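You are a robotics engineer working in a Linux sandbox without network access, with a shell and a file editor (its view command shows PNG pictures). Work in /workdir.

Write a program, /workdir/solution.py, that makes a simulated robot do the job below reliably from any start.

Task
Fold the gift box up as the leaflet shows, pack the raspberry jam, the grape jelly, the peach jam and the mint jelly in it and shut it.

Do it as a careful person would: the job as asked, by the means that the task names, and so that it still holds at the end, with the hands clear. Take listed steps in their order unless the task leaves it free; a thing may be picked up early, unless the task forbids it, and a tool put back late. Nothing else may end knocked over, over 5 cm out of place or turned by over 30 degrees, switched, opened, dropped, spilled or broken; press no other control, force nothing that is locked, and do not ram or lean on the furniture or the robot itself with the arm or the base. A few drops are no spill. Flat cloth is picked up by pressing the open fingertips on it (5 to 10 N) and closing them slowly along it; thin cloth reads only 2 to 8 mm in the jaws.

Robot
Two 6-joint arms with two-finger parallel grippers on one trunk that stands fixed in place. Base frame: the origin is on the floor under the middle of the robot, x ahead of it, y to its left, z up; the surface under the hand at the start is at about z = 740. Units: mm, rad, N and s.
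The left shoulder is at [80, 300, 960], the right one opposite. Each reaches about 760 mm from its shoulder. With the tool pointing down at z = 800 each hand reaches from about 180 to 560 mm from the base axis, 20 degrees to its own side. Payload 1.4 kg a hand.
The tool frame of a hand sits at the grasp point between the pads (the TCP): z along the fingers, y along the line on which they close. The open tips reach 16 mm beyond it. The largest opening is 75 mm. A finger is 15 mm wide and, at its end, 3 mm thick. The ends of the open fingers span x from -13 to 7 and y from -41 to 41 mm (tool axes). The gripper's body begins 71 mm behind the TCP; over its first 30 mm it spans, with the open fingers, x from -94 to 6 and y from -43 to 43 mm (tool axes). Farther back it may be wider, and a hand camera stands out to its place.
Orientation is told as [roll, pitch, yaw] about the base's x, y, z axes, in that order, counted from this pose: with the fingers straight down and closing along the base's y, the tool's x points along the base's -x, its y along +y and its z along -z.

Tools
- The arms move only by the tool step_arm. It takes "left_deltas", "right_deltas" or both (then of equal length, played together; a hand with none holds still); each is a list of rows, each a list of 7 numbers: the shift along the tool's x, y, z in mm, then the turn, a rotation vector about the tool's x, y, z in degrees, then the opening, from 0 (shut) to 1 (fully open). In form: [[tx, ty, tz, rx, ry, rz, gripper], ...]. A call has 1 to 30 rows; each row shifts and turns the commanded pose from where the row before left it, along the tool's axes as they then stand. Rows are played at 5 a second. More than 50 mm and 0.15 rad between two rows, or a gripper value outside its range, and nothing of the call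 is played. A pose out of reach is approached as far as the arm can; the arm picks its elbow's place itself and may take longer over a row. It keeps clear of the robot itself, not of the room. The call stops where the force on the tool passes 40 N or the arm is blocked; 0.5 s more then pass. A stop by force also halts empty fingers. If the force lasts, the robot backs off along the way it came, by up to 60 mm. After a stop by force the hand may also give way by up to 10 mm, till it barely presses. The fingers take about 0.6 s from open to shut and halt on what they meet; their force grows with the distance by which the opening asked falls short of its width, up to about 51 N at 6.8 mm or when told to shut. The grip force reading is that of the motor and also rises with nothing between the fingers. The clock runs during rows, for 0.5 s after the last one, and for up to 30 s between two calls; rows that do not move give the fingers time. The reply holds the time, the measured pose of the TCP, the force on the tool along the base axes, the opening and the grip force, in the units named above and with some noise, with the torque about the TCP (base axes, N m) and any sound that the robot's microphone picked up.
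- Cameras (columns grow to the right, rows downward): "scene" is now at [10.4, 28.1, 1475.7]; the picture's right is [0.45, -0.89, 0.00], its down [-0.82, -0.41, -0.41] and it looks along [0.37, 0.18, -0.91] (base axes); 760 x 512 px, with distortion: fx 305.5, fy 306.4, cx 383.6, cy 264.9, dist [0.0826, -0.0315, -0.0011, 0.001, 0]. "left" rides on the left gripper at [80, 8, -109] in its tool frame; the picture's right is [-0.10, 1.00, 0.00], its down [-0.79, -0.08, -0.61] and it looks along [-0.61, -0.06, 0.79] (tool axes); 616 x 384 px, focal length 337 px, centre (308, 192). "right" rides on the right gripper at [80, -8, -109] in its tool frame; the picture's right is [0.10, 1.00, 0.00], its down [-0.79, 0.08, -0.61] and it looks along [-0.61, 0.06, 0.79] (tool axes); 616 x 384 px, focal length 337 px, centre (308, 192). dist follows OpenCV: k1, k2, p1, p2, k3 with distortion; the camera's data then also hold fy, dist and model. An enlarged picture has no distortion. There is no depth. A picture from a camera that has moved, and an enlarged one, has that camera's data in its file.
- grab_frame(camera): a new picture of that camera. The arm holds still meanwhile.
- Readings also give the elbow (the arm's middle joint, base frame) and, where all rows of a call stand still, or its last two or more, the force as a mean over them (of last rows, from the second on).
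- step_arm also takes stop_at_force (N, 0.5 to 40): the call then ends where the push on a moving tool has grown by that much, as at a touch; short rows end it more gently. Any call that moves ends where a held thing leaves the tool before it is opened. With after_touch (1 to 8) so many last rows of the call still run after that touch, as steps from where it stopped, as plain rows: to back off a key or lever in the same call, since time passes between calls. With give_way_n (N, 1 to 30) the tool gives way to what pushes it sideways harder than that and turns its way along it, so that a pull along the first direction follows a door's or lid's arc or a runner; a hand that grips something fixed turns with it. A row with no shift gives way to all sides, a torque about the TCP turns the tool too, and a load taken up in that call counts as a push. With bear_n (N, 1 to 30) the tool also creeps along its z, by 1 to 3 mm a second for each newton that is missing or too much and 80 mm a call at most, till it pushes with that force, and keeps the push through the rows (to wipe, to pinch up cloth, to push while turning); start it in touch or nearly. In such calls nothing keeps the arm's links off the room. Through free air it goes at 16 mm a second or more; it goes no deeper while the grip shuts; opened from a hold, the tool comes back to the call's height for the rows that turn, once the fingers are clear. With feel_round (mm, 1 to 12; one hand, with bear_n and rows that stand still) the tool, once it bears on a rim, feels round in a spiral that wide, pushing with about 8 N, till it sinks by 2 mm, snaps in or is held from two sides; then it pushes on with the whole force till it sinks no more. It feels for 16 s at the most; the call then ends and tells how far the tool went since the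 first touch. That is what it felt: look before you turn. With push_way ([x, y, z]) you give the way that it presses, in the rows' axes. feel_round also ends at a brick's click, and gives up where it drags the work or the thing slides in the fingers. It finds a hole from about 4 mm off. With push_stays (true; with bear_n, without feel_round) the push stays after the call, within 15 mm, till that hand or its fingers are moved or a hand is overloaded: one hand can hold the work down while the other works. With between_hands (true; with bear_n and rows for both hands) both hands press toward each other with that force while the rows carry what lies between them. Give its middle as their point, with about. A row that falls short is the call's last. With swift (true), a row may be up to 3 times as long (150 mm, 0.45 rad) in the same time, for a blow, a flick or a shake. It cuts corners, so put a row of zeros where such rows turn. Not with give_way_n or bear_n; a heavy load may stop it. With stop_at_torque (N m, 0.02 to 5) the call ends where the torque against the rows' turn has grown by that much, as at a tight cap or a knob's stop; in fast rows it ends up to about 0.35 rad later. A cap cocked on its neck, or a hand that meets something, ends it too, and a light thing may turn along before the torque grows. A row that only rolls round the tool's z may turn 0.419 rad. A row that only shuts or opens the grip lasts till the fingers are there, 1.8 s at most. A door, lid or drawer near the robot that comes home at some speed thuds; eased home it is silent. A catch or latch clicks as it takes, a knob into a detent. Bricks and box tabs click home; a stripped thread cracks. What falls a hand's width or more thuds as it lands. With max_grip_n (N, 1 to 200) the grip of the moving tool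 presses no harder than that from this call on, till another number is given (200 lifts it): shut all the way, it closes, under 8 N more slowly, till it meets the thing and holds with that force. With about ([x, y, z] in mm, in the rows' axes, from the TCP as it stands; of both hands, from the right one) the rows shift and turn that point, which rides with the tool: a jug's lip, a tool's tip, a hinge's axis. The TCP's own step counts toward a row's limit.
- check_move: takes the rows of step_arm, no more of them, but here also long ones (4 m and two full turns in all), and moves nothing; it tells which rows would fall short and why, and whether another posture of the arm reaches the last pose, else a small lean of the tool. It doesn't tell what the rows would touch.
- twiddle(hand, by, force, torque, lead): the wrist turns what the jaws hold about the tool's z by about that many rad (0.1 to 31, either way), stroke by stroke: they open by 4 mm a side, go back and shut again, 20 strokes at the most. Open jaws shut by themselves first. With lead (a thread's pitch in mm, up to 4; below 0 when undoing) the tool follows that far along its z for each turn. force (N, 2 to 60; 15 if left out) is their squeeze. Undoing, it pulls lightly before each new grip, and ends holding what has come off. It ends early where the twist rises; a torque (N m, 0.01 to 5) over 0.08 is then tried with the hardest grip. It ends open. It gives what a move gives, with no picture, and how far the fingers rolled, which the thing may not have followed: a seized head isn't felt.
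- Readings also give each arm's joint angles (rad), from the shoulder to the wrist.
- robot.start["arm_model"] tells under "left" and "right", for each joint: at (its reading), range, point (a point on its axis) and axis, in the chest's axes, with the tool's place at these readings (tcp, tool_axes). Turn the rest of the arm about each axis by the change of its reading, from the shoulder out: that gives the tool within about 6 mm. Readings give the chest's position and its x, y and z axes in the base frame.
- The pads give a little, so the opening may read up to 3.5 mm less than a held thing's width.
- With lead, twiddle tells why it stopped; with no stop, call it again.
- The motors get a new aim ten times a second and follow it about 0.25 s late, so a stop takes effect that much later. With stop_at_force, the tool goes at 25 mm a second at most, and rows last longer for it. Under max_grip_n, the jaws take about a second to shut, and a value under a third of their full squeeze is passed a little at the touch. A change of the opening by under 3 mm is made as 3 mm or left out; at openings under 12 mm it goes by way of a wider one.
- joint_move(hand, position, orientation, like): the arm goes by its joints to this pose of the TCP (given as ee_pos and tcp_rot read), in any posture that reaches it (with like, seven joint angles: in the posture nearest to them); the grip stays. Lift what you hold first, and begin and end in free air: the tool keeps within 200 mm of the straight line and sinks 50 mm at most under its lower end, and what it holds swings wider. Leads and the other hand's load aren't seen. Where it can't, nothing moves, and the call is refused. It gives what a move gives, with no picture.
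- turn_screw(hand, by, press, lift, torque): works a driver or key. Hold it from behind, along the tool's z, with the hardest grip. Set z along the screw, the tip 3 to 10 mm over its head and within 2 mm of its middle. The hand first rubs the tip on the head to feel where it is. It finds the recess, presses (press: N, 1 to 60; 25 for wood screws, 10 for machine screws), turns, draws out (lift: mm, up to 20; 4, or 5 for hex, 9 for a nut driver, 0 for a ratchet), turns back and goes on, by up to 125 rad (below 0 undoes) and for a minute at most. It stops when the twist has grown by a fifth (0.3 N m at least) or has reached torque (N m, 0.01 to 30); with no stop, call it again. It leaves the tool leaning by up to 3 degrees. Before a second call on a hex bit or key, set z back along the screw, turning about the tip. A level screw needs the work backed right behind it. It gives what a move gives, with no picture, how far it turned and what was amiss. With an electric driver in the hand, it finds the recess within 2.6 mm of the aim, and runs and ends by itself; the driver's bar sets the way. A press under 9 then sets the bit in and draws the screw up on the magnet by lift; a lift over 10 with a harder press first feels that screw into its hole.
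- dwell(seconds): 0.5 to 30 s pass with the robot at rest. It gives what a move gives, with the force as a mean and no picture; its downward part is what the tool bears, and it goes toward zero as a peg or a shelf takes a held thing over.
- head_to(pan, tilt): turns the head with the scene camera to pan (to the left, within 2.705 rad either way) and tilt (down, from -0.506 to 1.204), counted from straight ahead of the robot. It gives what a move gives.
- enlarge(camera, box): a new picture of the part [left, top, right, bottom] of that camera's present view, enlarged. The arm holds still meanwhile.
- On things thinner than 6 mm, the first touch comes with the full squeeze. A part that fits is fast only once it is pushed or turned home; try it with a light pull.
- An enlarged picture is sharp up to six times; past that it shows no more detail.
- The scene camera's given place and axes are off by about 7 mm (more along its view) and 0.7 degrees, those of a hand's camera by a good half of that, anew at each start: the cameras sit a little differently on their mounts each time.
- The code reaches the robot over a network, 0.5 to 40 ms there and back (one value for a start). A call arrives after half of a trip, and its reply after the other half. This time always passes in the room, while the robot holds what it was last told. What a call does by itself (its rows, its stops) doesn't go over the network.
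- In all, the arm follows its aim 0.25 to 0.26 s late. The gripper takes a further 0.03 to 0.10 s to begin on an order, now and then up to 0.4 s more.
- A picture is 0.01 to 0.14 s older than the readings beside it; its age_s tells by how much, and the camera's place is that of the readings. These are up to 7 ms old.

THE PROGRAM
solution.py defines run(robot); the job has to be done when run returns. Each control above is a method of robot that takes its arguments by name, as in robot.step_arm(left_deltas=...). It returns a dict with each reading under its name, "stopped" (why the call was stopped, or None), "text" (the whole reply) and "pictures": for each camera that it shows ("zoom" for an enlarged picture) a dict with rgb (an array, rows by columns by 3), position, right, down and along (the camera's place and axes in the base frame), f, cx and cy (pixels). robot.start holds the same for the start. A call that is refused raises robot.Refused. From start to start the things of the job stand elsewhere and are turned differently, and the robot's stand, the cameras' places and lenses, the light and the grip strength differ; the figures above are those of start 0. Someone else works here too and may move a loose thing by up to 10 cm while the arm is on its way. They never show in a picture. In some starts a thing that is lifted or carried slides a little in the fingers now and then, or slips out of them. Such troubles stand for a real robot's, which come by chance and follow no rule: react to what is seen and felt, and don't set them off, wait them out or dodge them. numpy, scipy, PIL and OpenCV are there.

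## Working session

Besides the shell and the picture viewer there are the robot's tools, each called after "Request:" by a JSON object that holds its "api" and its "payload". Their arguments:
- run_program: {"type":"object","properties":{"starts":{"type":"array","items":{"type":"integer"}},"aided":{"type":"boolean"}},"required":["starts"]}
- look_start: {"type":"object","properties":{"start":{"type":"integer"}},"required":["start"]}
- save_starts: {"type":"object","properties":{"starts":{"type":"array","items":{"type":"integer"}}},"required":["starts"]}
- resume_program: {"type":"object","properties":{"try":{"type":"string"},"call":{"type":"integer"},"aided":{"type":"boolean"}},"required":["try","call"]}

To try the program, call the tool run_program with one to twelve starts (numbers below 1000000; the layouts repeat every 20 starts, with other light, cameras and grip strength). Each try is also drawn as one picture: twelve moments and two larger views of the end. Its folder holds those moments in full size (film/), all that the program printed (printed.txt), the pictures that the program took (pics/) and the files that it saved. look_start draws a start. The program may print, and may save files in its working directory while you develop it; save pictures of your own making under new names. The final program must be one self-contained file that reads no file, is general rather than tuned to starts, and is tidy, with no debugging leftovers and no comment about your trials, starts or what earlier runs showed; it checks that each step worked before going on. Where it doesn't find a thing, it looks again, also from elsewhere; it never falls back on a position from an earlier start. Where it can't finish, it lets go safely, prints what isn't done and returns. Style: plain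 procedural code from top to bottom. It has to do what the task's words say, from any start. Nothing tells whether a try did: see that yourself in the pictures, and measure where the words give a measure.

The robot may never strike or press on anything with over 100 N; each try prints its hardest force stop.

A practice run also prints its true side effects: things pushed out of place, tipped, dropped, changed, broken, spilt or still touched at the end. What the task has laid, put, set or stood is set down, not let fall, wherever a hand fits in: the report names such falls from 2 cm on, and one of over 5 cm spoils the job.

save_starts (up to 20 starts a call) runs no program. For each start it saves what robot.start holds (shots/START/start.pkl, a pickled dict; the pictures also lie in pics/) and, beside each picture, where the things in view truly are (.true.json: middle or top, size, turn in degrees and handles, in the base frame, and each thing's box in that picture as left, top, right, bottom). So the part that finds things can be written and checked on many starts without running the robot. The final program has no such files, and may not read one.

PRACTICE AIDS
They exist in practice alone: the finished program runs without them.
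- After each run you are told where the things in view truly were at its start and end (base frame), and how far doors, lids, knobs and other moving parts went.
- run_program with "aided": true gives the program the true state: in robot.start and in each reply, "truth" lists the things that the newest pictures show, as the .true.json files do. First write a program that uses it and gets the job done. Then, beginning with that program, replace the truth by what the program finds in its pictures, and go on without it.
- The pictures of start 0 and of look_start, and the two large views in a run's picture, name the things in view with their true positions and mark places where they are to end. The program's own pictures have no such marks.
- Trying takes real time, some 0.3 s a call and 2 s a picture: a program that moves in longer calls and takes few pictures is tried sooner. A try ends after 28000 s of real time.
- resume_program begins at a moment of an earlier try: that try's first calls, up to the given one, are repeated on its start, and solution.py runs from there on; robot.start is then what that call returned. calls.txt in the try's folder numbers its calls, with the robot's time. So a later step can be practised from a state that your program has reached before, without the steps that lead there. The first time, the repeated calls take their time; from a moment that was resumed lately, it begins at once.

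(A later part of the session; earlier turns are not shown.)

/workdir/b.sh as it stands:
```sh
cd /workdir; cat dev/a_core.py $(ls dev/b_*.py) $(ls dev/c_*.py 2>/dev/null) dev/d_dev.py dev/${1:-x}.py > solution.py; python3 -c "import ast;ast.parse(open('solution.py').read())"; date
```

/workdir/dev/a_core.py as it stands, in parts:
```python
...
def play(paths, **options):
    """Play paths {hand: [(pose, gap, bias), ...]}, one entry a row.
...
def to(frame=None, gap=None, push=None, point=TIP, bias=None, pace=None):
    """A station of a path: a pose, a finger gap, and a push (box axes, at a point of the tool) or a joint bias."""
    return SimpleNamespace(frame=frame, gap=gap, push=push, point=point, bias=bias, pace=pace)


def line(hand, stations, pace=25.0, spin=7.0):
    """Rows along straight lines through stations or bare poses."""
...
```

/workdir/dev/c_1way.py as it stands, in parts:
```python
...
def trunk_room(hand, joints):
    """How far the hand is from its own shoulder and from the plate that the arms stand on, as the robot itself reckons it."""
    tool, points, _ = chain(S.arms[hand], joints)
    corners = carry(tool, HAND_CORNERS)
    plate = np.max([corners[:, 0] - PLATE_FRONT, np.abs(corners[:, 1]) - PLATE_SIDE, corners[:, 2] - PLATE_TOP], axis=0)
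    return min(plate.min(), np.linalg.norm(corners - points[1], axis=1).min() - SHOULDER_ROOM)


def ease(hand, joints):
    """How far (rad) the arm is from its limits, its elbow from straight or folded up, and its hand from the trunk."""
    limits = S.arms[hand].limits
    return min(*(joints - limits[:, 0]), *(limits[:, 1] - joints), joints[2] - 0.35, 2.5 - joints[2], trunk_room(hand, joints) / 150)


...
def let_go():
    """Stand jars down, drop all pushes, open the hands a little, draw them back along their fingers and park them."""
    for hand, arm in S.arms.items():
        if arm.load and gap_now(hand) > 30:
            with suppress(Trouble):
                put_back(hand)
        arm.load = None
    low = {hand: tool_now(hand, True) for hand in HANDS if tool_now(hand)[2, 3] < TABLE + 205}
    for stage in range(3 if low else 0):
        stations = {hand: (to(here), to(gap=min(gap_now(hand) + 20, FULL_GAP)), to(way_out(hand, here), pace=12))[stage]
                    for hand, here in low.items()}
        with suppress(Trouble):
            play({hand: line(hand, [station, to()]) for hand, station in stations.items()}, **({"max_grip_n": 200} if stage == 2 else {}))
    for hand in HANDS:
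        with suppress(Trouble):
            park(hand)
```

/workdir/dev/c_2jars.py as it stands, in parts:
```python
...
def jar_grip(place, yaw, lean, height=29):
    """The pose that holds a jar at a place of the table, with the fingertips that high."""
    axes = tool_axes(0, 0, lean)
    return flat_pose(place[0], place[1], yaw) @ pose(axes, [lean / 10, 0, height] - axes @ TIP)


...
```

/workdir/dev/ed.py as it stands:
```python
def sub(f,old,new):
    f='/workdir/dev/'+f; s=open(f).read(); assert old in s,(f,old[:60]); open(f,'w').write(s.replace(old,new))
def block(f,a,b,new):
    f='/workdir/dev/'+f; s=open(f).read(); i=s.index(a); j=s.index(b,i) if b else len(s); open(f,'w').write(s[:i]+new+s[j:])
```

```bash
cd /workdir && cat dev/c_2jars.py dev/c_5lid.py
```

```text
# ---------------------------------------------------------------- handling the jars

PACK_LEAN = 40
JAR_SQUEEZE = 25
# For each jar in turn: where along the box it is lowered in, and where it is then set down.
SLOTS = [(58, 75), (8, 27), (-40, -18), (-71, -68)]
# What the blank and the hands need of the table (x from, x to, y from, y to) round the flat and the standing box.
FLAT_ROOM = [(-170, 285, -215, 215), (-85, 135, -305, 320), (125, 315, -305, 0)]
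STANDING_ROOM = [(-200, 188, -300, 300), (-200, 116, -435, 435)]


def jar_grip(place, yaw, lean, height=29):
    """The pose that holds a jar at a place of the table, with the fingertips that high."""
    axes = tool_axes(0, 0, lean)
    return flat_pose(place[0], place[1], yaw) @ pose(axes, [lean / 10, 0, height] - axes @ TIP)


def nearer_hand(place):
    return "left" if place[1] > 0 else "right"


def grip_judge(hand, name):
    """A function that rates poses which hold a jar by the worst one's ease and room."""
    things = cKDTree(obstacles(but=name))

    def merit(grip):
        joints, margin = reach(hand, grip)
        middles, radii = arm_balls(hand, grip, FULL_GAP, joints)
        room = (things.query(middles)[0] - radii).min()
        return min(margin, reach(hand, raised(grip, 60))[1], room / 60, 0.4)

    return lambda grips: min(merit(grip) for grip in grips)


def easiest(hand, name, choices):
    """Of these sets of poses that hold a jar, the one with the most ease and room and the least turn."""
    judge = grip_judge(hand, name)
    return max(choices, key=lambda grips: min(judge([grip]) - 0.001 * abs(yaw_of(grip @ pose(DOWN))) for grip in grips))


def sight_jar(hand, name):
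    """Check a jar's place with the hand's camera. Returns how far it stands from where it was thought to be.

    From low down a lid's ring can be lost in glare, so right at that place its label alone will do.
    """
    before, picture = S.jars[name], hand_picture(hand)
    labels = [tuple(place[:2]) for place in spot_discs(picture, before, 50) if np.linalg.norm(place[:2] - before) < 14]
    seen = spot_lids(picture, before, 150).get(name, labels[0] if labels else None)
    log("sight", name[0], v3(before), v3(seen) if seen else None)
    if seen is None:
        raise Trouble("the " + name + " isn't where it was")
    S.jars[name] = seen
    return np.subtract(seen, before)


def take_jar(hand, name, grip):
    go(hand, to(raised(grip, -2), pace=10))
    go(hand, to(gap=0), max_grip_n=JAR_SQUEEZE)
    st(hand, "jar")
    if not 36 < gap_now(hand) < 62:
        raise Trouble("the " + name + " isn't in the hand")
    S.jars.pop(name, None)
    S.arms[hand].load, S.arms[hand].taken_from, S.missed = name, grip, None


def pick_jar(hand, name, leans, *goals):
    """Go to a standing jar, keeping it in sight, and take hold of it in a grip that also suits the goals. Returns the grip."""
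    for _ in range(4):
        S.missed = S.jars[name]
        grip = easiest(hand, name, [[jar_grip(place, yaw, lean) for place in (S.jars[name], *goals)]
                                    for yaw in range(-90, 91, 15) for lean in leans])[0]
        fly({hand: raised(backed(grip, 30), 40)}, FULL_GAP)
        shift = sight_jar(hand, name)
        if np.linalg.norm(shift) > 15:
            continue
        grip = pose(place=[*shift, 0]) @ grip
        go(hand, to(raised(backed(grip, 15), 18), pace=15))
        shift = sight_jar(hand, name)
        if np.linalg.norm(shift) < 6:
            grip = pose(place=[*shift, 0]) @ grip
            take_jar(hand, name, grip)
            return grip
        go(hand, raised(grip, 60))
    raise Trouble("the " + name + " doesn't stay in place")


def release_jar(hand, gap):
    if gap_now(hand) < 30:
        raise Trouble("the " + S.arms[hand].load + " slipped out of the hand")
    S.arms[hand].load = None
    go(hand, to(gap=gap), to(), max_grip_n=200)


def set_down(hand, grip):
    """Lower the jar in a hand to the table, let go of it and rise."""
    name = S.arms[hand].load
    go(hand, to(raised(grip, 6), pace=15), to(raised(grip, -2), pace=4))
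    release_jar(hand, FULL_GAP)
    S.jars[name] = tuple(carry(grip, TIP)[:2])
    go(hand, to(raised(grip, 30), pace=12), raised(grip, 70))


def in_the_way(places, flat_goal):
    """Which of these places the blank or the hands will need."""
    points = np.c_[places, np.full(len(places), TABLE)]
    needed = np.zeros(len(points), bool)
    for frame, zones in ((flat_goal, FLAT_ROOM), (standing_goal(), STANDING_ROOM)):
        x, y, _ = carry(inverse(frame), points).T
        for x0, x1, y0, y1 in zones:
            needed |= (x0 < x) & (x < x1) & (y0 < y) & (y < y1)
    blank = np.vstack([panel.grid for panel in PANELS.values()])
    swept = np.vstack([carry(between(S.box, flat_goal, share), blank) for share in np.linspace(0, 1, 12)])
    return needed | (cKDTree(swept).query(points)[0] < JAR_WIDTH / 2 + 14)


def free_place(hand, name, start, flat_goal, handy=600):
    """The nearest place of bare table where this jar is out of the way, and whether it can go there at table height.

    If it can be, it is no farther from the shoulder than is handy.
    """
    others = np.array([place for each, place in S.jars.items() if each != name] + [(0, 0)])
    places = np.array([(x, SIDE[hand] * y) for x in range(300, 621, 10) for y in range(220, 521, 10)], float)
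    rings = np.c_[places, np.full(len(places), TABLE)][:, None] + np.vstack([circle(20, 8), circle(42, 16)])
    bare = sample(redness(S.wide), project(S.wide, S.wide["at"], rings)) < -0.04
    usable = (bare | (np.linalg.norm(rings[..., :2] - start, axis=2) < 65)).all(1)
    for shift in circle(12, 6):
        usable &= ~in_the_way(places + shift[:2], flat_goal)
    usable &= cKDTree(others).query(places)[0] > 90
    usable &= cKDTree(np.vstack([S.leaflet, [0, 0, 0]])[:, :2]).query(places)[0] > 80
    ways = start + np.linspace(0.15, 1, 18)[:, None, None] * (places - start)
    clear = cKDTree(others).query(ways)[0].min(0) > 62
    costs = np.linalg.norm(places - start, axis=1) + 150 * ~clear + 0.6 * np.abs(places[:, 0] - 500)
    costs += 4 * np.maximum(np.linalg.norm(places - S.arms[hand].points[0, :2], axis=1) - handy, 0)
    if not usable.any():
        raise Trouble("there is no room to stand the " + name + " aside")
    best = np.where(usable, costs, np.inf).argmin()
    return tuple(places[best]), clear[best]


def jars_in_the_way(flat_goal):
    names = sorted(S.jars, key=lambda name: -np.hypot(S.jars[name][0] - 300, S.jars[name][1]))
    return [name for name in names if in_the_way([S.jars[name]], flat_goal)[0]]


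def stand_aside(name, flat_goal):
    place, hand = S.jars[name], nearer_hand(S.jars[name])
    park(other(hand))
    goal, clear = free_place(hand, name, place, flat_goal)
    log("aside", name[0], v3(S.jars[name]), v3(goal), clear)
    grip = pick_jar(hand, name, (0, 20, 40), goal)
    middle = carry(grip, TIP)
    there = pose(place=[*(goal - middle[:2]), 0]) @ grip
    height = 10 if clear and np.linalg.norm(middle[:2] - place) < 20 else 58
    go(hand, to(raised(grip, height), pace=15), to(raised(there, height), pace=20))
    set_down(hand, there)


def stand_up(flat_goal):
    """Give a fallen jar a quarter turn toward upright. If no slanting grip gets at it, it is only laid down so that one will."""
    name, hand = missing_jars()[0], nearer_hand(S.lying)
    S.jars[name] = S.lying[:2]
    lean = np.interp(np.linalg.norm(S.lying[:2] - S.arms[hand].points[0, :2]), [430, 560], [0, 40])
    over = easiest(hand, name, [[jar_grip(S.lying, yaw, lean, 55)] for yaw in range(-90, 91, 30)])[0]
    fly({hand: raised(over, 50)}, FULL_GAP)
    del S.jars[name]
    picture = hand_picture(hand)
    seen = spot_lying(picture, S.lying[:2], 70)
    log("seen", v3(S.lying), seen and v3(seen))
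    if seen is None or name in spot_lids(picture, S.lying[:2], 70):
        raise Trouble("the " + name + " doesn't lie there")
    *place, heading, dip = seen
    S.jars[name] = tuple(place)
    goal, judge = free_place(hand, name, place, flat_goal, 430)[0], grip_judge(hand, name)

    def slanting(spot, headings):
        """Grips at a lid that points these ways, each with the lean in which it points a quarter turn higher."""
        return [(jar_grip(spot, each + flip, lean, 17), end) for each in headings for flip, lean, end in ((180, 50, -40), (0, -40, 50))]

    choices = [[grip, jar_grip(goal, yaw, end, 17)] for grip, end in slanting(place, range(0, 360, 30) if dip else [heading])
               if judge([grip]) > 0.08 for yaw in range(-150, 151, 15)]
    choices = [grips for grips in choices if dip or judge(grips) > 0.08]
    log("stand up", v3(goal), len(choices))
    if not choices:
        best = sorted(range(0, 360, 15), key=lambda each: max(judge([grip]) for grip, _ in slanting(goal, [each])))[-10:]
        choices = [[jar_grip(place, heading + flip, lean, 16), jar_grip(goal, each + flip, lean, 16)]
                   for lean in (0, 20, 40) for flip in (0, 180) for each in best]
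    grip, there = easiest(hand, name, choices)
    fly({hand: raised(backed(grip, 30), 40)})
    go(hand, to(raised(backed(grip, 15), 25), pace=15))
    take_jar(hand, name, grip)
    go(hand, to(raised(grip, 45), pace=15))
    fly({hand: raised(there, 45)})
    set_down(hand, there)


def pack_jar(name):
    lower, y = SLOTS[len(S.packed)]
    hand, axes = nearer_hand(S.jars[name]), tool_axes(0, 0, PACK_LEAN)
    grip = pick_jar(hand, name, [PACK_LEAN])
    go(hand, to(raised(grip, 60), pace=20))
    fly({hand: at(axes, (-30, lower, 112))})
    go(hand, at(axes, (-6, lower, 108)), at(axes, (6, lower, 76)), to(at(axes, (12, lower, 37)), pace=12))
    S.packed.append(name)
    go(hand, to(at(axes, (12, y, 36)), pace=8), to(at(axes, (12, y, 30)), pace=4))
    st(hand, "set")
    release_jar(hand, 47)
    go(hand, to(at(axes, (6, y, 60)), pace=12), at(axes, (-20, y, 100)))


def look_inside():
    """A picture of the open box, and where along and across it there are the lids of upright jars."""
    picture = scene_picture(carry(S.box, [[x, y, 45] for x in (-70, 70) for y in (-150, 150)]))
    discs = spot_discs(picture, S.box[:2, 3], 125, TABLE + CARD + JAR_HEIGHT)
    return picture, [carry(inverse(S.box), disc)[:2] for disc in discs if in_box(disc[:2])]


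def check_packed():
    """The jar that went in last counts as packed only if it stands upright and leaves room for the next one and the flaps."""
    if S.packed:
        slot, lids = SLOTS[len(S.packed) - 1][1], look_inside()[1]
        log("packed", [name[0] for name in S.packed], [v3(lid) for lid in lids])
        if not any(x > -10 and -12 < y - slot < 26 for x, y in lids):
            S.packed.pop()


def spot_astray():
    """Where in the box there is a jar beside the packed ones, and up to which y there is room for a finger beside it."""
    picture, lids = look_inside()
    lids = sorted(lids, key=lambda lid: -lid[1])
    last = lids[:len(S.packed)][-1][1] if S.packed and lids else 135
    points = np.array([(x, y, 34) for x in range(-26, 35, 2) for y in np.arange(-108, last - 28, 2)]).reshape(-1, 3)
    red, blue = tints_of(colours_at(picture, carry(S.box, points))).T
    points = points[(red < 0.05) | (red > 0.42) | (blue > -0.2), :2]
    near = np.abs(points[:, None, 1] - points[:, 1]) < 22
    log("astray", near.sum(1).max(initial=0), [v3(lid) for lid in lids])
    if len(lids) > len(S.packed):
        x, y = lids[-1]
    elif near.sum(1).max(initial=0) >= 60:
        x, y = np.percentile(points[near[near.sum(1).argmax()]], [4, 96], axis=0).mean(0)
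    else:
        raise Trouble("a jar isn't to be seen")
    return np.clip(x, -17, 17), y, (y + last) / 2 - 1.5 if S.packed else 108


def take_out(name):
    """Lift a jar that isn't in its slot out of the box, however it lies, and put it on the table.

    The fingers go down in front of it, where the gap to the next jar is wider.
    """
    x, y, room = spot_astray()
    left, right = min(y + 33, room), max(y - 33, -108)
    hand, lean, y = nearer_hand((x, y)), np.interp(x, [-17, 12], [15, 40]), (left + right) / 2
    axes, start = tool_axes(0, 0, lean), carry(S.box, [x, y, 0])[:2]
    goal = free_place(hand, name, start, S.box, 430)[0]
    there = easiest(hand, name, [[jar_grip(goal, yaw, lean, 20)] for yaw in range(-90, 91, 15)])[0]
    over, grip = at(axes, (x / 2 - 8, y, 104)), at(axes, (x + lean / 10, y, 20 + CARD))
    log("take out", v3([x, y, left, right]))
    fly({hand: over}, left - right)
    go(hand, to(at(axes, (x - lean / 2, y, 58)), pace=15), to(at(axes, (x - lean / 2, y, 40)), pace=6), to(grip, pace=6))
    st(hand, "astray")
    take_jar(hand, name, grip)
    go(hand, to(at(axes, (x / 2 + 3, y, 60)), pace=10), to(over, pace=15))
    fly({hand: raised(there, 50)})
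    set_down(hand, there)


# ---------------------------------------------------------------- the lid

def flap_station(axes, name, angle, spot, lid=0, slack=0):
    """The front fingertip on a spot of one of the lid's flaps, and the other finger behind the lid."""
    frames = panel_frames({"back": 90, "lid": lid, name: angle})
    tip = carry(frames[name], [*spot, 0])
    depth = carry(inverse(frames["lid"]), tip)[2] / abs(frames["lid"][:3, 2] @ axes[:, 1])
    gap = min(depth + slack, FULL_GAP)
    point = pad_end(-np.sign(axes[0, 1]), gap, 3)
    return to(at(axes, tip, point), gap, point=point)


def tuck_station(hand, tuck, slack, reach, lid, tilt=0):
    side = SIDE[hand]
    axes = rot_y(-tilt) @ tool_axes(-90 * side, -30 * side)
    return flap_station(axes, "tuck", tuck, (185.8 + reach, 10 * side), lid, slack)


def wing_station(hand, wing, slack):
    side = SIDE[hand]
    return flap_station(tool_axes(-90 * side, -62 * side), hand + " wing", wing, (149, side * 154), 0, slack)


def tuck_grip(hand, y, lean, tuck=0, lid=0, pitch=None, gap=CARD):
    """The pose that has the back fingertip on the tuck flap, with the fingers along the flap unless a pitch is given."""
    side = SIDE[hand]
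    spot = carry(panel_frames({"back": 90, "lid": lid, "tuck": tuck})["tuck"], [185.8 + 39, y * side, 0])
    axes = rot_y(-(lid + tuck if pitch is None else pitch)) @ tool_axes(-90 * side, -lean * side)
    return at(axes, spot, pad_end(side, gap))


def hold_tuck(hand, y, lean):
    """Pinch the upright tuck flap and press the box to the table by it."""
    grip = tuck_grip(hand, y, lean)
    fly({hand: backed(grip, 40)}, 60)
    go(hand, to(grip, pace=15), to(gap=0), max_grip_n=200)
    go(hand, to(grip, push=[0, 0, -10]))
    st(hand, "tuck held")


def fold_wing(hand):
    """With the box held by the other hand, sweep a wing forward and squeeze it toward the lid."""
    holder = other(hand)
    hold_tuck(holder, 20, 28)
    first = wing_station(hand, -40, FULL_GAP).frame
    fly({hand: backed(first, 45)}, FULL_GAP)
    go(hand, first)
    snap("wing", (60, 70), (20, 120 * SIDE[hand]))
    steps = [(angle, FULL_GAP) for angle in (-10, 15, 40, 68, 95)] + [(118, 20), (125, 2), (140, 0), (150, 0), (157, 0)]
    follow(hand, [wing_station(hand, *step) for step in steps])
    wait(3)
    last = wing_station(hand, 85, FULL_GAP)
    go(hand, wing_station(hand, 135, 0), wing_station(hand, 115, 15), last, pace=15)
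    go(hand, backed(last.frame, 50))
    S.angles[hand + " wing"] = 92
    grip = tool_now(holder, True)
    go(holder, grip, to(gap=50), backed(grip, 45))


def fold_tuck():
    """Bend the tuck flap forward in a pinch, and then on with the back fingertip."""
    hand, y, lean = "left", -55, 40

    def station(tuck, pitch, gap, push=None):
        return to(tuck_grip(hand, y, lean, tuck, 3, pitch, gap), gap, push, pad_end(SIDE[hand], gap))

    hold_tuck(hand, y, lean)
    snap("tuck", (60, 60), (20, 60))
    for tuck in (20, 40, 58, 72):
        go(hand, to(tuck_grip(hand, y, lean, tuck, 3), push=[1.5, 0, -8]), pace=12)
        st(hand, "rot")
    for step in ((76, 74, 13), (86, 70, 18), (96, 66, 24), (106, 64, 30), (116, 64, 36)):
        go(hand, station(*step, [2.5, 0, -8]), pace=8)
        st(hand, "on", pad_end(SIDE[hand], step[2]))
    wait(2)
    go(hand, station(95, 64, 36), station(75, 64, 36), station(58, 60, 36), pace=12)
    go(hand, backed(station(58, 60, 36).frame, 45))
    S.angles["tuck"] = 60


def lid_station(hand, lid, tilt, gap, force):
    """The back fingertip on the lid."""
    side = SIDE[hand]
    point = pad_end(side, gap, 3)
    spot = carry(panel_frames({"back": 90, "lid": lid})["lid"], [106.2 + 58, 10 * side, 0])
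    return to(at(rot_y(-tilt) @ tool_axes(-90 * side, -30 * side), spot, point), gap, [-0.15 * force, 0, -force], point)


def lead_tuck_in(hand):
    """Squeeze the tuck flap toward the lid and bring both down, so that the flap goes in behind the front wall."""
    start = max(S.angles.get("lid", 0), 2)
    first = tuck_station(hand, S.angles["tuck"] - 10, FULL_GAP, 46, start, 0.55 * start)
    fly({hand: backed(first.frame, 40)}, FULL_GAP)
    go(hand, first)
    snap("lid", (60, 60), (0, -80))
    follow(hand, [tuck_station(hand, *step, start + 2, 0.55 * start)
                  for step in ((75, FULL_GAP, 46), (98, FULL_GAP, 44), (114, 12, 41), (120, 0, 38 - start / 6))], most=30)
    follow(hand, [tuck_station(hand, 120, 0, 38 - lid / 6, lid, 0.55 * lid) for lid in (12, 16, 22, 30, 38, 45, 51, 57, 62)
                  if lid > start + 4], most=30)


def shut_lid():
    hand, lid = "left", S.angles.get("lid", 0)
    if lid < 52:
        lead_tuck_in(hand)
        steps = [(67, 24, 30, 6), (73, 11, 31, 7), (79, 0, 33, 8)]
    else:
        first = lid_station(hand, lid - 10, -8, 38, 0).frame
        fly({hand: raised(first, 40)}, 38)
        go(hand, first)
        steps = [(angle, -8, 38, 8) for angle in (67, 73, 79) if angle > lid]
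    for step in steps + [(85, -8, 38, 10), (90, -10, 40, 14)]:
        go(hand, lid_station(hand, *step), pace=8)
        st(hand, "home", pad_end(SIDE[hand], step[2], 3))
    wait(3)
    lift_off(hand)
    S.angles.update(lid=90, tuck=90)


def look_at_lid():
    """From above, a lid that is ajar looks much like a shut one, so a hand's camera looks from the side too."""
    expected = {name: S.angles.get(name, 0) for name in ("lid", "tuck")}
    look(*expected)
    fly({"left": at(tool_axes(-90, -25), (10, 250, 55))}, FULL_GAP)
    S.angles.update(expected)
    picture = hand_picture("left")
    guess = (S.box, dict(S.angles))  # dev
    seen = fit_box(picture, tuple(expected))[1]
    S.angles.update({name: seen[name] for name in expected})
    log_look(picture, guess, tuple(expected))  # dev
    park("left")
```

```bash
cd /workdir && cat > /tmp/e.py <<'EOF'
exec(open('/workdir/dev/ed.py').read())
sub('c_1way.py', '''            play({hand: line(hand, [station, to()]) for hand, station in stations.items()}, **({"max_grip_n": 200} if stage == 2 else {}))''',
'''            play({hand: line(hand, [station, to()]) for hand, station in stations.items()},
                 **({"max_grip_n": 200} if stage == 2 else {}))''')
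sub('c_1way.py', '''    return min(*(joints - limits[:, 0]), *(limits[:, 1] - joints), joints[2] - 0.35, 2.5 - joints[2], trunk_room(hand, joints) / 150)''',
'''    return min(*(joints - limits[:, 0]), *(limits[:, 1] - joints), joints[2] - 0.35, 2.5 - joints[2],
               trunk_room(hand, joints) / 150)''')
sub('c_2jars.py', '''        return [(jar_grip(spot, each + flip, lean, 17), end) for each in headings for flip, lean, end in ((180, 50, -40), (0, -40, 50))]''',
'''        return [(jar_grip(spot, each + flip, lean, 17), end)
                for each in headings for flip, lean, end in ((180, 50, -40), (0, -40, 50))]''')
EOF
python3 /tmp/e.py; python3 dev/final.py; sh b.sh
```

```text
unused globals ['_']
undefined []
2094 lines; longest 130 ; over 130: 0
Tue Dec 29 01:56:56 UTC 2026
```

Request:
{"api": "run_program", "payload": {"starts": [142,144,146,148,152,154,155,159,145,158,161,167], "aided": true}}

```text
start 142: the program ran to its end; ended at 756 s after 527 calls; force stops 0; side effects: none; picture: runs/071_start142/film.png
truly, at the start (base frame, mm): gift box middle [384.0, -2.0, 741.0], turned -88.0 degrees; raspberry jam middle [479.0, 220.0, 761.0], turned -178.0 degrees; gift box inside top [388.0, -2.0, 743.0], turned -88.0 degrees; grape jelly middle [597.0, 288.0, 761.0], turned 22.0 degrees; peach jam middle [460.0, -335.0, 761.0], turned -1.0 degrees; mint jelly middle [593.0, -352.0, 761.0], turned -43.0 degrees; gift box left inner wall middle [377.0, 224.0, 741.0], turned to -0.0 degrees (shut 90.0, open 0.0); gift box right inner wall middle [390.0, -229.0, 741.0], turned to -0.0 degrees (shut 90.0, open 0.0); gift box left wall top middle [378.0, 190.0, 741.0], turned to -0.0 degrees (shut 90.0, open 0.0);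 gift box right wall top middle [389.0, -194.0, 741.0], turned to -0.0 degrees (shut 90.0, open 0.0); gift box left outer wall middle [379.0, 154.0, 741.0], turned to -0.0 degrees (shut 90.0, open 0.0); gift box left front ear middle [308.0, 133.0, 741.0], turned to -0.0 degrees (shut 90.0, open 0.0); gift box right front ear middle [316.0, -142.0, 741.0], turned to -0.0 degrees (shut 90.0, open 0.0); gift box right outer wall middle [388.0, -158.0, 741.0], turned to -0.0 degrees (shut 90.0, open 0.0)
truly, at the end (base frame, mm): gift box middle [396.0, -6.0, 741.0], turned -90.0 degrees; gift box right wall top middle [397.0, -126.0, 807.0], turned to 90.2 degrees (shut 90.0, open 0.0); gift box right front ear middle [373.0, -126.0, 772.0], turned to 89.3 degrees (shut 90.0, open 0.0); gift box right outer wall middle [397.0, -129.0, 774.0], turned to 89.6 degrees (shut 90.0, open 0.0); gift box right inner wall middle [397.0, -122.0, 775.0], turned to 89.1 degrees (shut 90.0, open 0.0); gift box right lid wing middle [400.0, -117.0, 782.0], turned to 91.6 degrees (shut 90.0, open 0.0); gift box left wall top middle [395.0, 114.0, 806.0], turned to 93.8 degrees (shut 90.0, open 0.0); gift box left front ear middle [371.0, 114.0, 772.0], turned to 89.3 degrees (shut 90.0, open 0.0); gift box left outer wall middle [395.0, 118.0, 774.0], turned to 89.6 degrees (shut 90.0, open 0.0); gift box left inner wall middle [395.0, 111.0, 774.0], turned to 85.6 degrees (shut 90.0, open 0.0); gift box left lid wing middle [398.0, 105.0, 782.0], turned to 94.0 degrees (shut 90.0, open 0.0)
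truly, parts that move: gift box left inner wall turns from 90 (shut) to 0 (open) degrees: -0 at the start, -0 to 110.2 on the way, 85.6 at the end; gift box right inner wall turns from 90 (shut) to 0 (open) degrees: -0 at the start, -0 to 110.3 on the way, 89.1 at the end; gift box left wall top turns from 90 (shut) to 0 (open) degrees: -0 at the start, -0.3 to 99.7 on the way, 93.8 at the end; gift box right wall top turns from 90 (shut) to 0 (open) degrees: -0 at the start, -0 to 100.1 on the way, 90.2 at the end; gift box left outer wall turns from 90 (shut) to 0 (open) degrees: -0 at the start, -0 to 90.4 on the way, 89.6 at the end; gift box left front ear turns from 90 (shut) to 0 (open) degrees: -0 at the start, -0.2 to 149.2 on the way, 89.3 at the end; gift box right front ear turns from 90 (shut) to 0 (open) degrees: -0 at the start, -0 to 145.4 on the way, 89.3 at the end; gift box right outer wall turns from 90 (shut) to 0 (open) degrees: -0 at the start, -0.2 to 90.4 on the way, 89.6 at the end
The box is folded, packed and shut.

start 144: the program ran to its end; ended at 823 s after 579 calls; force stops 0; side effects: none; picture: runs/071_start144/film.png
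truly, at the start (base frame, mm): gift box middle [347.0, -50.0, 741.0], turned -102.0 degrees; raspberry jam middle [652.0, 272.0, 761.0], turned 135.0 degrees; gift box inside top [351.0, -51.0, 743.0], turned -102.0 degrees; grape jelly middle [526.0, 228.0, 761.0], turned 71.0 degrees; peach jam middle [519.0, -267.0, 761.0], turned 33.0 degrees; mint jelly middle [439.0, -284.0, 761.0], turned 109.0 degrees; gift box right front ear middle [247.0, -169.0, 741.0], turned to -0.0 degrees (shut 90.0, open 0.0); gift box front wall middle [275.0, -34.0, 741.0], turned to -0.0 degrees (shut 90.0, open 0.0); gift box right outer wall middle [314.0, -202.0, 741.0], turned to -0.0 degrees (shut 90.0, open 0.0); gift box right back ear middle [388.0, -200.0, 741.0], turned to 0.0 degrees (shut 90.0, open 0.0); gift box right wall top middle [306.0, -237.0, 741.0], turned to -0.0 degrees (shut 90.0, open 0.0); gift box back wall middle [420.0, -66.0, 741.0], turned to -0.0 degrees (shut 90.0, open 0.0); gift box right inner wall middle [299.0, -272.0, 741.0], turned to -0.0 degrees (shut 90.0, open 0.0); gift box right lid wing middle [460.0, -213.0, 741.0], turned to 0.0 degrees (shut 90.0, open 0.0); gift box lid middle [490.0, -81.0, 741.0], turned to -0.0 degrees (shut 90.0, open 0.0); gift box left front ear middle [306.0, 100.0, 741.0], turned to -0.0 degrees (shut 90.0, open 0.0)
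truly, at the end (base frame, mm): gift box middle [397.0, 14.0, 741.0], turned -89.0 degrees; gift box left wall top middle [395.0, 134.0, 806.0], turned to 91.9 degrees (shut 90.0, open 0.0); gift box left front ear middle [371.0, 133.0, 772.0], turned to 89.3 degrees (shut 90.0, open 0.0); gift box left outer wall middle [395.0, 137.0, 774.0], turned to 89.6 degrees (shut 90.0, open 0.0); gift box left inner wall middle [395.0, 130.0, 775.0], turned to 87.4 degrees (shut 90.0, open 0.0); gift box left lid wing middle [398.0, 124.0, 782.0], turned to 93.4 degrees (shut 90.0, open 0.0); gift box right wall top middle [400.0, -107.0, 806.0], turned to 92.9 degrees (shut 90.0, open 0.0); gift box right front ear middle [376.0, -107.0, 772.0], turned to 89.3 degrees (shut 90.0, open 0.0); gift box right outer wall middle [400.0, -110.0, 774.0], turned to 89.6 degrees (shut 90.0, open 0.0); gift box right inner wall middle [400.0, -103.0, 775.0], turned to 86.5 degrees (shut 90.0, open 0.0); gift box right lid wing middle [402.0, -97.0, 782.0], turned to 94.1 degrees (shut 90.0, open 0.0)
truly, parts that move: gift box right front ear turns from 90 (shut) to 0 (open) degrees: -0 at the start, -0.3 to 145.3 on the way, 89.3 at the end; gift box front wall turns from 90 (shut) to 0 (open) degrees: -0 at the start, -0 to 131.3 on the way, 89.2 at the end; gift box right outer wall turns from 90 (shut) to 0 (open) degrees: -0 at the start, -0.2 to 90.4 on the way, 89.6 at the end; gift box right back ear turns from 90 (shut) to 0 (open) degrees: 0 at the start, -1.2 to 142.4 on the way, 89.3 at the end; gift box right wall top turns from 90 (shut) to 0 (open) degrees: -0 at the start, -0 to 99.6 on the way, 92.9 at the end; gift box back wall turns from 90 (shut) to 0 (open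) degrees: -0 at the start, -0 to 137.6 on the way, 91.2 at the end; gift box right inner wall turns from 90 (shut) to 0 (open) degrees: -0 at the start, -0 to 109.7 on the way, 86.5 at the end; gift box right lid wing turns from 90 (shut) to 0 (open) degrees: 0 at the start, 0 to 162.4 on the way, 94.1 at the end
The box is folded, packed and shut.

start 146: the program ran to its end; ended at 888 s after 608 calls; force stops 0; side effects: none; picture: runs/071_start146/film.png
truly, at the start (base frame, mm): gift box middle [290.0, -7.0, 741.0], turned -73.0 degrees; raspberry jam middle [471.0, 367.0, 761.0], turned 112.0 degrees; gift box inside top [294.0, -6.0, 743.0], turned -73.0 degrees; grape jelly middle [318.0, 366.0, 761.0], turned 137.0 degrees; peach jam middle [308.0, -328.0, 761.0], turned -141.0 degrees; mint jelly middle [514.0, -288.0, 761.0], turned 169.0 degrees; gift box right wall top middle [346.0, -190.0, 741.0], turned to -0.0 degrees (shut 90.0, open 0.0); gift box right outer wall middle [336.0, -156.0, 741.0], turned to -0.0 degrees (shut 90.0, open 0.0); gift box right inner wall middle [357.0, -224.0, 741.0], turned to -0.0 degrees (shut 90.0, open 0.0); gift box right back ear middle [400.0, -117.0, 741.0], turned to 0.0 degrees (shut 90.0, open 0.0); gift box right front ear middle [262.0, -160.0, 741.0], turned to -0.0 degrees (shut 90.0, open 0.0); gift box right lid wing middle [468.0, -93.0, 741.0], turned to 0.0 degrees (shut 90.0, open 0.0); gift box left back ear middle [319.0, 146.0, 741.0], turned to 0.0 degrees (shut 90.0, open 0.0); gift box left outer wall middle [245.0, 142.0, 741.0], turned to -0.0 degrees (shut 90.0, open 0.0); gift box left wall top middle [234.0, 177.0, 741.0], turned to -0.0 degrees (shut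 90.0, open 0.0); gift box left inner wall middle [224.0, 210.0, 741.0], turned to -0.0 degrees (shut 90.0, open 0.0)
truly, at the end (base frame, mm): gift box middle [404.0, -4.0, 741.0], turned -89.0 degrees; gift box right wall top middle [405.0, -125.0, 806.0], turned to 91.4 degrees (shut 90.0, open 0.0); gift box right front ear middle [381.0, -125.0, 772.0], turned to 89.3 degrees (shut 90.0, open 0.0); gift box right outer wall middle [405.0, -128.0, 774.0], turned to 89.6 degrees (shut 90.0, open 0.0); gift box left wall top middle [402.0, 116.0, 806.0], turned to 91.5 degrees (shut 90.0, open 0.0); gift box right inner wall middle [405.0, -121.0, 775.0], turned to 88.0 degrees (shut 90.0, open 0.0); gift box right lid wing middle [408.0, -115.0, 782.0], turned to 93.5 degrees (shut 90.0, open 0.0); gift box left front ear middle [378.0, 115.0, 772.0], turned to 89.3 degrees (shut 90.0, open 0.0); gift box left outer wall middle [402.0, 119.0, 774.0], turned to 89.6 degrees (shut 90.0, open 0.0); gift box left inner wall middle [402.0, 112.0, 775.0], turned to 87.9 degrees (shut 90.0, open 0.0); gift box left lid wing middle [405.0, 106.0, 782.0], turned to 93.8 degrees (shut 90.0, open 0.0)
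truly, parts that move: gift box right wall top turns from 90 (shut) to 0 (open) degrees: -0 at the start, -0 to 100 on the way, 91.4 at the end; gift box right outer wall turns from 90 (shut) to 0 (open) degrees: -0 at the start, -0 to 90.4 on the way, 89.6 at the end; gift box right inner wall turns from 90 (shut) to 0 (open) degrees: -0 at the start, -0 to 110.5 on the way, 88 at the end; gift box right back ear turns from 90 (shut) to 0 (open) degrees: 0 at the start, -1.1 to 143 on the way, 89.3 at the end; gift box right front ear turns from 90 (shut) to 0 (open) degrees: -0 at the start, -0.6 to 145.1 on the way, 89.3 at the end; gift box right lid wing turns from 90 (shut) to 0 (open) degrees: 0 at the start, 0 to 161.3 on the way, 93.5 at the end; gift box left back ear turns from 90 (shut) to 0 (open) degrees: 0 at the start, -4.7 to 145 on the way, 89.3 at the end; gift box left outer wall turns from 90 (shut) to 0 (open) degrees: -0 at the start, -0 to 90.4 on the way, 89.6 at the end
The box is folded, packed and shut.

start 148: the program ran to its end; ended at 837 s after 615 calls; force stops 0; side effects: none; picture: runs/071_start148/film.png
truly, at the start (base frame, mm): gift box middle [343.0, -62.0, 741.0], turned -76.0 degrees; raspberry jam middle [305.0, 279.0, 761.0], turned 8.0 degrees; gift box inside top [347.0, -61.0, 743.0], turned -76.0 degrees; grape jelly middle [441.0, 187.0, 761.0], turned -73.0 degrees; peach jam middle [539.0, -402.0, 761.0], turned -155.0 degrees; mint jelly middle [440.0, -463.0, 761.0], turned -84.0 degrees; gift box left front ear middle [240.0, 54.0, 741.0], turned to -0.0 degrees (shut 90.0, open 0.0); gift box left outer wall middle [306.0, 89.0, 741.0], turned to -0.0 degrees (shut 90.0, open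 0.0); gift box left wall top middle [297.0, 124.0, 741.0], turned to -0.0 degrees (shut 90.0, open 0.0); gift box front wall middle [271.0, -80.0, 741.0], turned to -0.0 degrees (shut 90.0, open 0.0); gift box left inner wall middle [289.0, 158.0, 741.0], turned to -0.0 degrees (shut 90.0, open 0.0); gift box left back ear middle [380.0, 89.0, 741.0], turned to 0.0 degrees (shut 90.0, open 0.0); gift box right front ear middle [306.0, -213.0, 741.0], turned to -0.0 degrees (shut 90.0, open 0.0); gift box right outer wall middle [380.0, -214.0, 741.0], turned to -0.0 degrees (shut 90.0, open 0.0); gift box right wall top middle [389.0, -248.0, 741.0], turned to -0.0 degrees (shut 90.0, open 0.0); gift box right inner wall middle [397.0, -282.0, 741.0], turned to -0.0 degrees (shut 90.0, open 0.0)
truly, at the end (base frame, mm): gift box middle [398.0, -4.0, 741.0], turned -88.0 degrees; gift box right wall top middle [401.0, -124.0, 806.0], turned to 94.2 degrees (shut 90.0, open 0.0); gift box left wall top middle [395.0, 116.0, 806.0], turned to 93.0 degrees (shut 90.0, open 0.0); gift box right front ear middle [377.0, -125.0, 772.0], turned to 89.3 degrees (shut 90.0, open 0.0); gift box left front ear middle [371.0, 115.0, 772.0], turned to 89.3 degrees (shut 90.0, open 0.0); gift box right outer wall middle [401.0, -127.0, 774.0], turned to 89.6 degrees (shut 90.0, open 0.0); gift box left outer wall middle [394.0, 119.0, 774.0], turned to 89.6 degrees (shut 90.0, open 0.0); gift box right inner wall middle [401.0, -120.0, 774.0], turned to 85.2 degrees (shut 90.0, open 0.0); gift box right lid wing middle [404.0, -115.0, 782.0], turned to 91.5 degrees (shut 90.0, open 0.0); gift box left inner wall middle [395.0, 112.0, 775.0], turned to 86.3 degrees (shut 90.0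, open 0.0); gift box left lid wing middle [398.0, 107.0, 782.0], turned to 93.8 degrees (shut 90.0, open 0.0)
truly, parts that move: gift box left front ear turns from 90 (shut) to 0 (open) degrees: -0 at the start, -0 to 145.6 on the way, 89.3 at the end; gift box left outer wall turns from 90 (shut) to 0 (open) degrees: -0 at the start, -0 to 90.4 on the way, 89.6 at the end; gift box left wall top turns from 90 (shut) to 0 (open) degrees: -0 at the start, -0.2 to 99.8 on the way, 93 at the end; gift box front wall turns from 90 (shut) to 0 (open) degrees: -0 at the start, -0 to 132.9 on the way, 89.2 at the end; gift box left inner wall turns from 90 (shut) to 0 (open) degrees: -0 at the start, -0 to 107.6 on the way, 86.3 at the end; gift box left back ear turns from 90 (shut) to 0 (open) degrees: 0 at the start, -4.9 to 140.2 on the way, 89.3 at the end; gift box right front ear turns from 90 (shut) to 0 (open) degrees: -0 at the start, -0 to 143.6 on the way, 89.3 at the end; gift box right outer wall turns from 90 (shut) to 0 (open) degrees: -0 at the start, -0.1 to 90.4 on the way, 89.6 at the end
The box is folded, packed and shut.

start 152: the program ran to its end; ended at 862 s after 595 calls; force stops 0; side effects: none; picture: runs/071_start152/film.png
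truly, at the start (base frame, mm): gift box middle [359.0, 212.0, 741.0], turned -83.0 degrees; raspberry jam middle [262.0, 463.0, 761.0], turned 79.0 degrees; gift box inside top [363.0, 213.0, 743.0], turned -83.0 degrees; grape jelly middle [626.0, 254.0, 761.0], turned -155.0 degrees; peach jam middle [593.0, -242.0, 761.0], turned -5.0 degrees; mint jelly middle [486.0, -149.0, 761.0], turned 168.0 degrees; gift box left outer wall middle [339.0, 367.0, 741.0], turned to -0.0 degrees (shut 90.0, open 0.0); gift box left front ear middle [270.0, 339.0, 741.0], turned to -0.0 degrees (shut 90.0, open 0.0); gift box left back ear middle [413.0, 358.0, 741.0], turned to 0.0 degrees (shut 90.0, open 0.0); gift box left wall top middle [334.0, 402.0, 741.0], turned to -0.0 degrees (shut 90.0, open 0.0); gift box front wall middle [285.0, 203.0, 741.0], turned to -0.0 degrees (shut 90.0, open 0.0); gift box back wall middle [432.0, 221.0, 741.0], turned to -0.0 degrees (shut 90.0, open 0.0); gift box left inner wall middle [330.0, 437.0, 741.0], turned to -0.0 degrees (shut 90.0, open 0.0); gift box left lid wing middle [485.0, 364.0, 741.0], turned to 0.0 degrees (shut 90.0, open 0.0); gift box lid middle [504.0, 231.0, 741.0], turned to -0.0 degrees (shut 90.0, open 0.0); gift box right front ear middle [305.0, 66.0, 741.0], turned to -0.0 degrees (shut 90.0, open 0.0)
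truly, at the end (base frame, mm): gift box middle [396.0, 14.0, 741.0], turned -87.0 degrees; gift box left wall top middle [390.0, 134.0, 807.0], turned to 89.8 degrees (shut 90.0, open 0.0); gift box left front ear middle [366.0, 133.0, 772.0], turned to 89.3 degrees (shut 90.0, open 0.0); gift box left outer wall middle [390.0, 137.0, 774.0], turned to 89.6 degrees (shut 90.0, open 0.0); gift box left inner wall middle [390.0, 130.0, 775.0], turned to 89.6 degrees (shut 90.0, open 0.0); gift box left lid wing middle [394.0, 125.0, 782.0], turned to 93.2 degrees (shut 90.0, open 0.0); gift box right wall top middle [401.0, -106.0, 806.0], turned to 90.9 degrees (shut 90.0, open 0.0); gift box right front ear middle [377.0, -107.0, 772.0], turned to 89.3 degrees (shut 90.0, open 0.0); gift box right outer wall middle [401.0, -110.0, 774.0], turned to 89.6 degrees (shut 90.0, open 0.0); gift box right inner wall middle [401.0, -102.0, 775.0], turned to 88.4 degrees (shut 90.0, open 0.0); gift box right lid wing middle [403.0, -97.0, 782.0], turned to 93.4 degrees (shut 90.0, open 0.0)
truly, parts that move: gift box left outer wall turns from 90 (shut) to 0 (open) degrees: -0 at the start, -0 to 90.4 on the way, 89.6 at the end; gift box left front ear turns from 90 (shut) to 0 (open) degrees: -0 at the start, -0.8 to 148.7 on the way, 89.3 at the end; gift box left back ear turns from 90 (shut) to 0 (open) degrees: 0 at the start, -4.5 to 147.6 on the way, 89.3 at the end; gift box left wall top turns from 90 (shut) to 0 (open) degrees: -0 at the start, -0.2 to 99.9 on the way, 89.8 at the end; gift box front wall turns from 90 (shut) to 0 (open) degrees: -0 at the start, -0 to 134.6 on the way, 89.2 at the end; gift box back wall turns from 90 (shut) to 0 (open) degrees: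 -0 at the start, -0 to 137.7 on the way, 91.2 at the end; gift box left inner wall turns from 90 (shut) to 0 (open) degrees: -0 at the start, -0 to 109.2 on the way, 89.6 at the end; gift box left lid wing turns from 90 (shut) to 0 (open) degrees: 0 at the start, 0 to 161.8 on the way, 93.2 at the end
The box is folded, packed and shut.

start 154: the program ran to its end; ended at 941 s after 660 calls; force stops 0; side effects: none; picture: runs/071_start154/film.png
truly, at the start (base frame, mm): gift box middle [249.0, 4.0, 741.0], turned -90.0 degrees; raspberry jam middle [377.0, 286.0, 761.0], turned -110.0 degrees; gift box inside top [253.0, 4.0, 743.0], turned -90.0 degrees; grape jelly middle [468.0, 369.0, 761.0], turned -137.0 degrees; peach jam middle [262.0, -307.0, 761.0], turned 82.0 degrees; mint jelly middle [375.0, -251.0, 761.0], turned 91.0 degrees; gift box right back ear middle [320.0, -134.0, 741.0], turned to 0.0 degrees (shut 90.0, open 0.0); gift box back wall middle [323.0, 4.0, 741.0], turned to -0.0 degrees (shut 90.0, open 0.0); gift box right lid wing middle [393.0, -131.0, 741.0], turned to 0.0 degrees (shut 90.0, open 0.0); gift box right outer wall middle [248.0, -152.0, 741.0], turned to -0.0 degrees (shut 90.0, open 0.0); gift box left back ear middle [321.0, 141.0, 741.0], turned to 0.0 degrees (shut 90.0, open 0.0); gift box lid middle [395.0, 3.0, 741.0], turned to -0.0 degrees (shut 90.0, open 0.0); gift box left outer wall middle [249.0, 160.0, 741.0], turned to -0.0 degrees (shut 90.0, open 0.0); gift box right wall top middle [248.0, -188.0, 741.0], turned to -0.0 degrees (shut 90.0, open 0.0); gift box left wall top middle [250.0, 196.0, 741.0], turned to -0.0 degrees (shut 90.0, open 0.0); gift box left lid wing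 middle [394.0, 138.0, 741.0], turned to 0.0 degrees (shut 90.0, open 0.0)
truly, at the end (base frame, mm): gift box middle [396.0, 4.0, 741.0], turned -90.0 degrees; gift box right wall top middle [396.0, -116.0, 806.0], turned to 94.2 degrees (shut 90.0, open 0.0); gift box right front ear middle [372.0, -116.0, 772.0], turned to 89.3 degrees (shut 90.0, open 0.0); gift box left wall top middle [395.0, 124.0, 807.0], turned to 90.2 degrees (shut 90.0, open 0.0); gift box left front ear middle [371.0, 124.0, 772.0], turned to 89.3 degrees (shut 90.0, open 0.0); gift box right outer wall middle [396.0, -119.0, 774.0], turned to 89.6 degrees (shut 90.0, open 0.0); gift box left outer wall middle [395.0, 128.0, 774.0], turned to 89.6 degrees (shut 90.0, open 0.0); gift box right inner wall middle [396.0, -112.0, 774.0], turned to 85.1 degrees (shut 90.0, open 0.0); gift box right lid wing middle [399.0, -107.0, 782.0], turned to 93.2 degrees (shut 90.0, open 0.0); gift box left inner wall middle [395.0, 121.0, 775.0], turned to 89.2 degrees (shut 90.0, open 0.0); gift box left lid wing middle [398.0, 115.0, 782.0], turned to 93.0 degrees (shut 90.0, open 0.0)
truly, parts that move: gift box right back ear turns from 90 (shut) to 0 (open) degrees: 0 at the start, -1.1 to 143.2 on the way, 89.3 at the end; gift box back wall turns from 90 (shut) to 0 (open) degrees: -0 at the start, -0.4 to 137.5 on the way, 91.2 at the end; gift box right lid wing turns from 90 (shut) to 0 (open) degrees: 0 at the start, 0 to 160.8 on the way, 93.2 at the end; gift box right outer wall turns from 90 (shut) to 0 (open) degrees: -0 at the start, -0 to 90.4 on the way, 89.6 at the end; gift box left back ear turns from 90 (shut) to 0 (open) degrees: 0 at the start, -4.1 to 147.3 on the way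, 89.3 at the end; gift box lid turns from 90 (shut) to 0 (open) degrees: -0 at the start, -1.6 to 91.5 on the way, 91.3 at the end; gift box left outer wall turns from 90 (shut) to 0 (open) degrees: -0 at the start, -0 to 90.4 on the way, 89.6 at the end; gift box right wall top turns from 90 (shut) to 0 (open) degrees: -0 at the start, -0 to 100.1 on the way, 94.2 at the end
The box is folded, packed and shut.

start 155: the program ran to its end; ended at 838 s after 587 calls; force stops 1, the hardest at 40 N; side effects: none; picture: runs/071_start155/film.png
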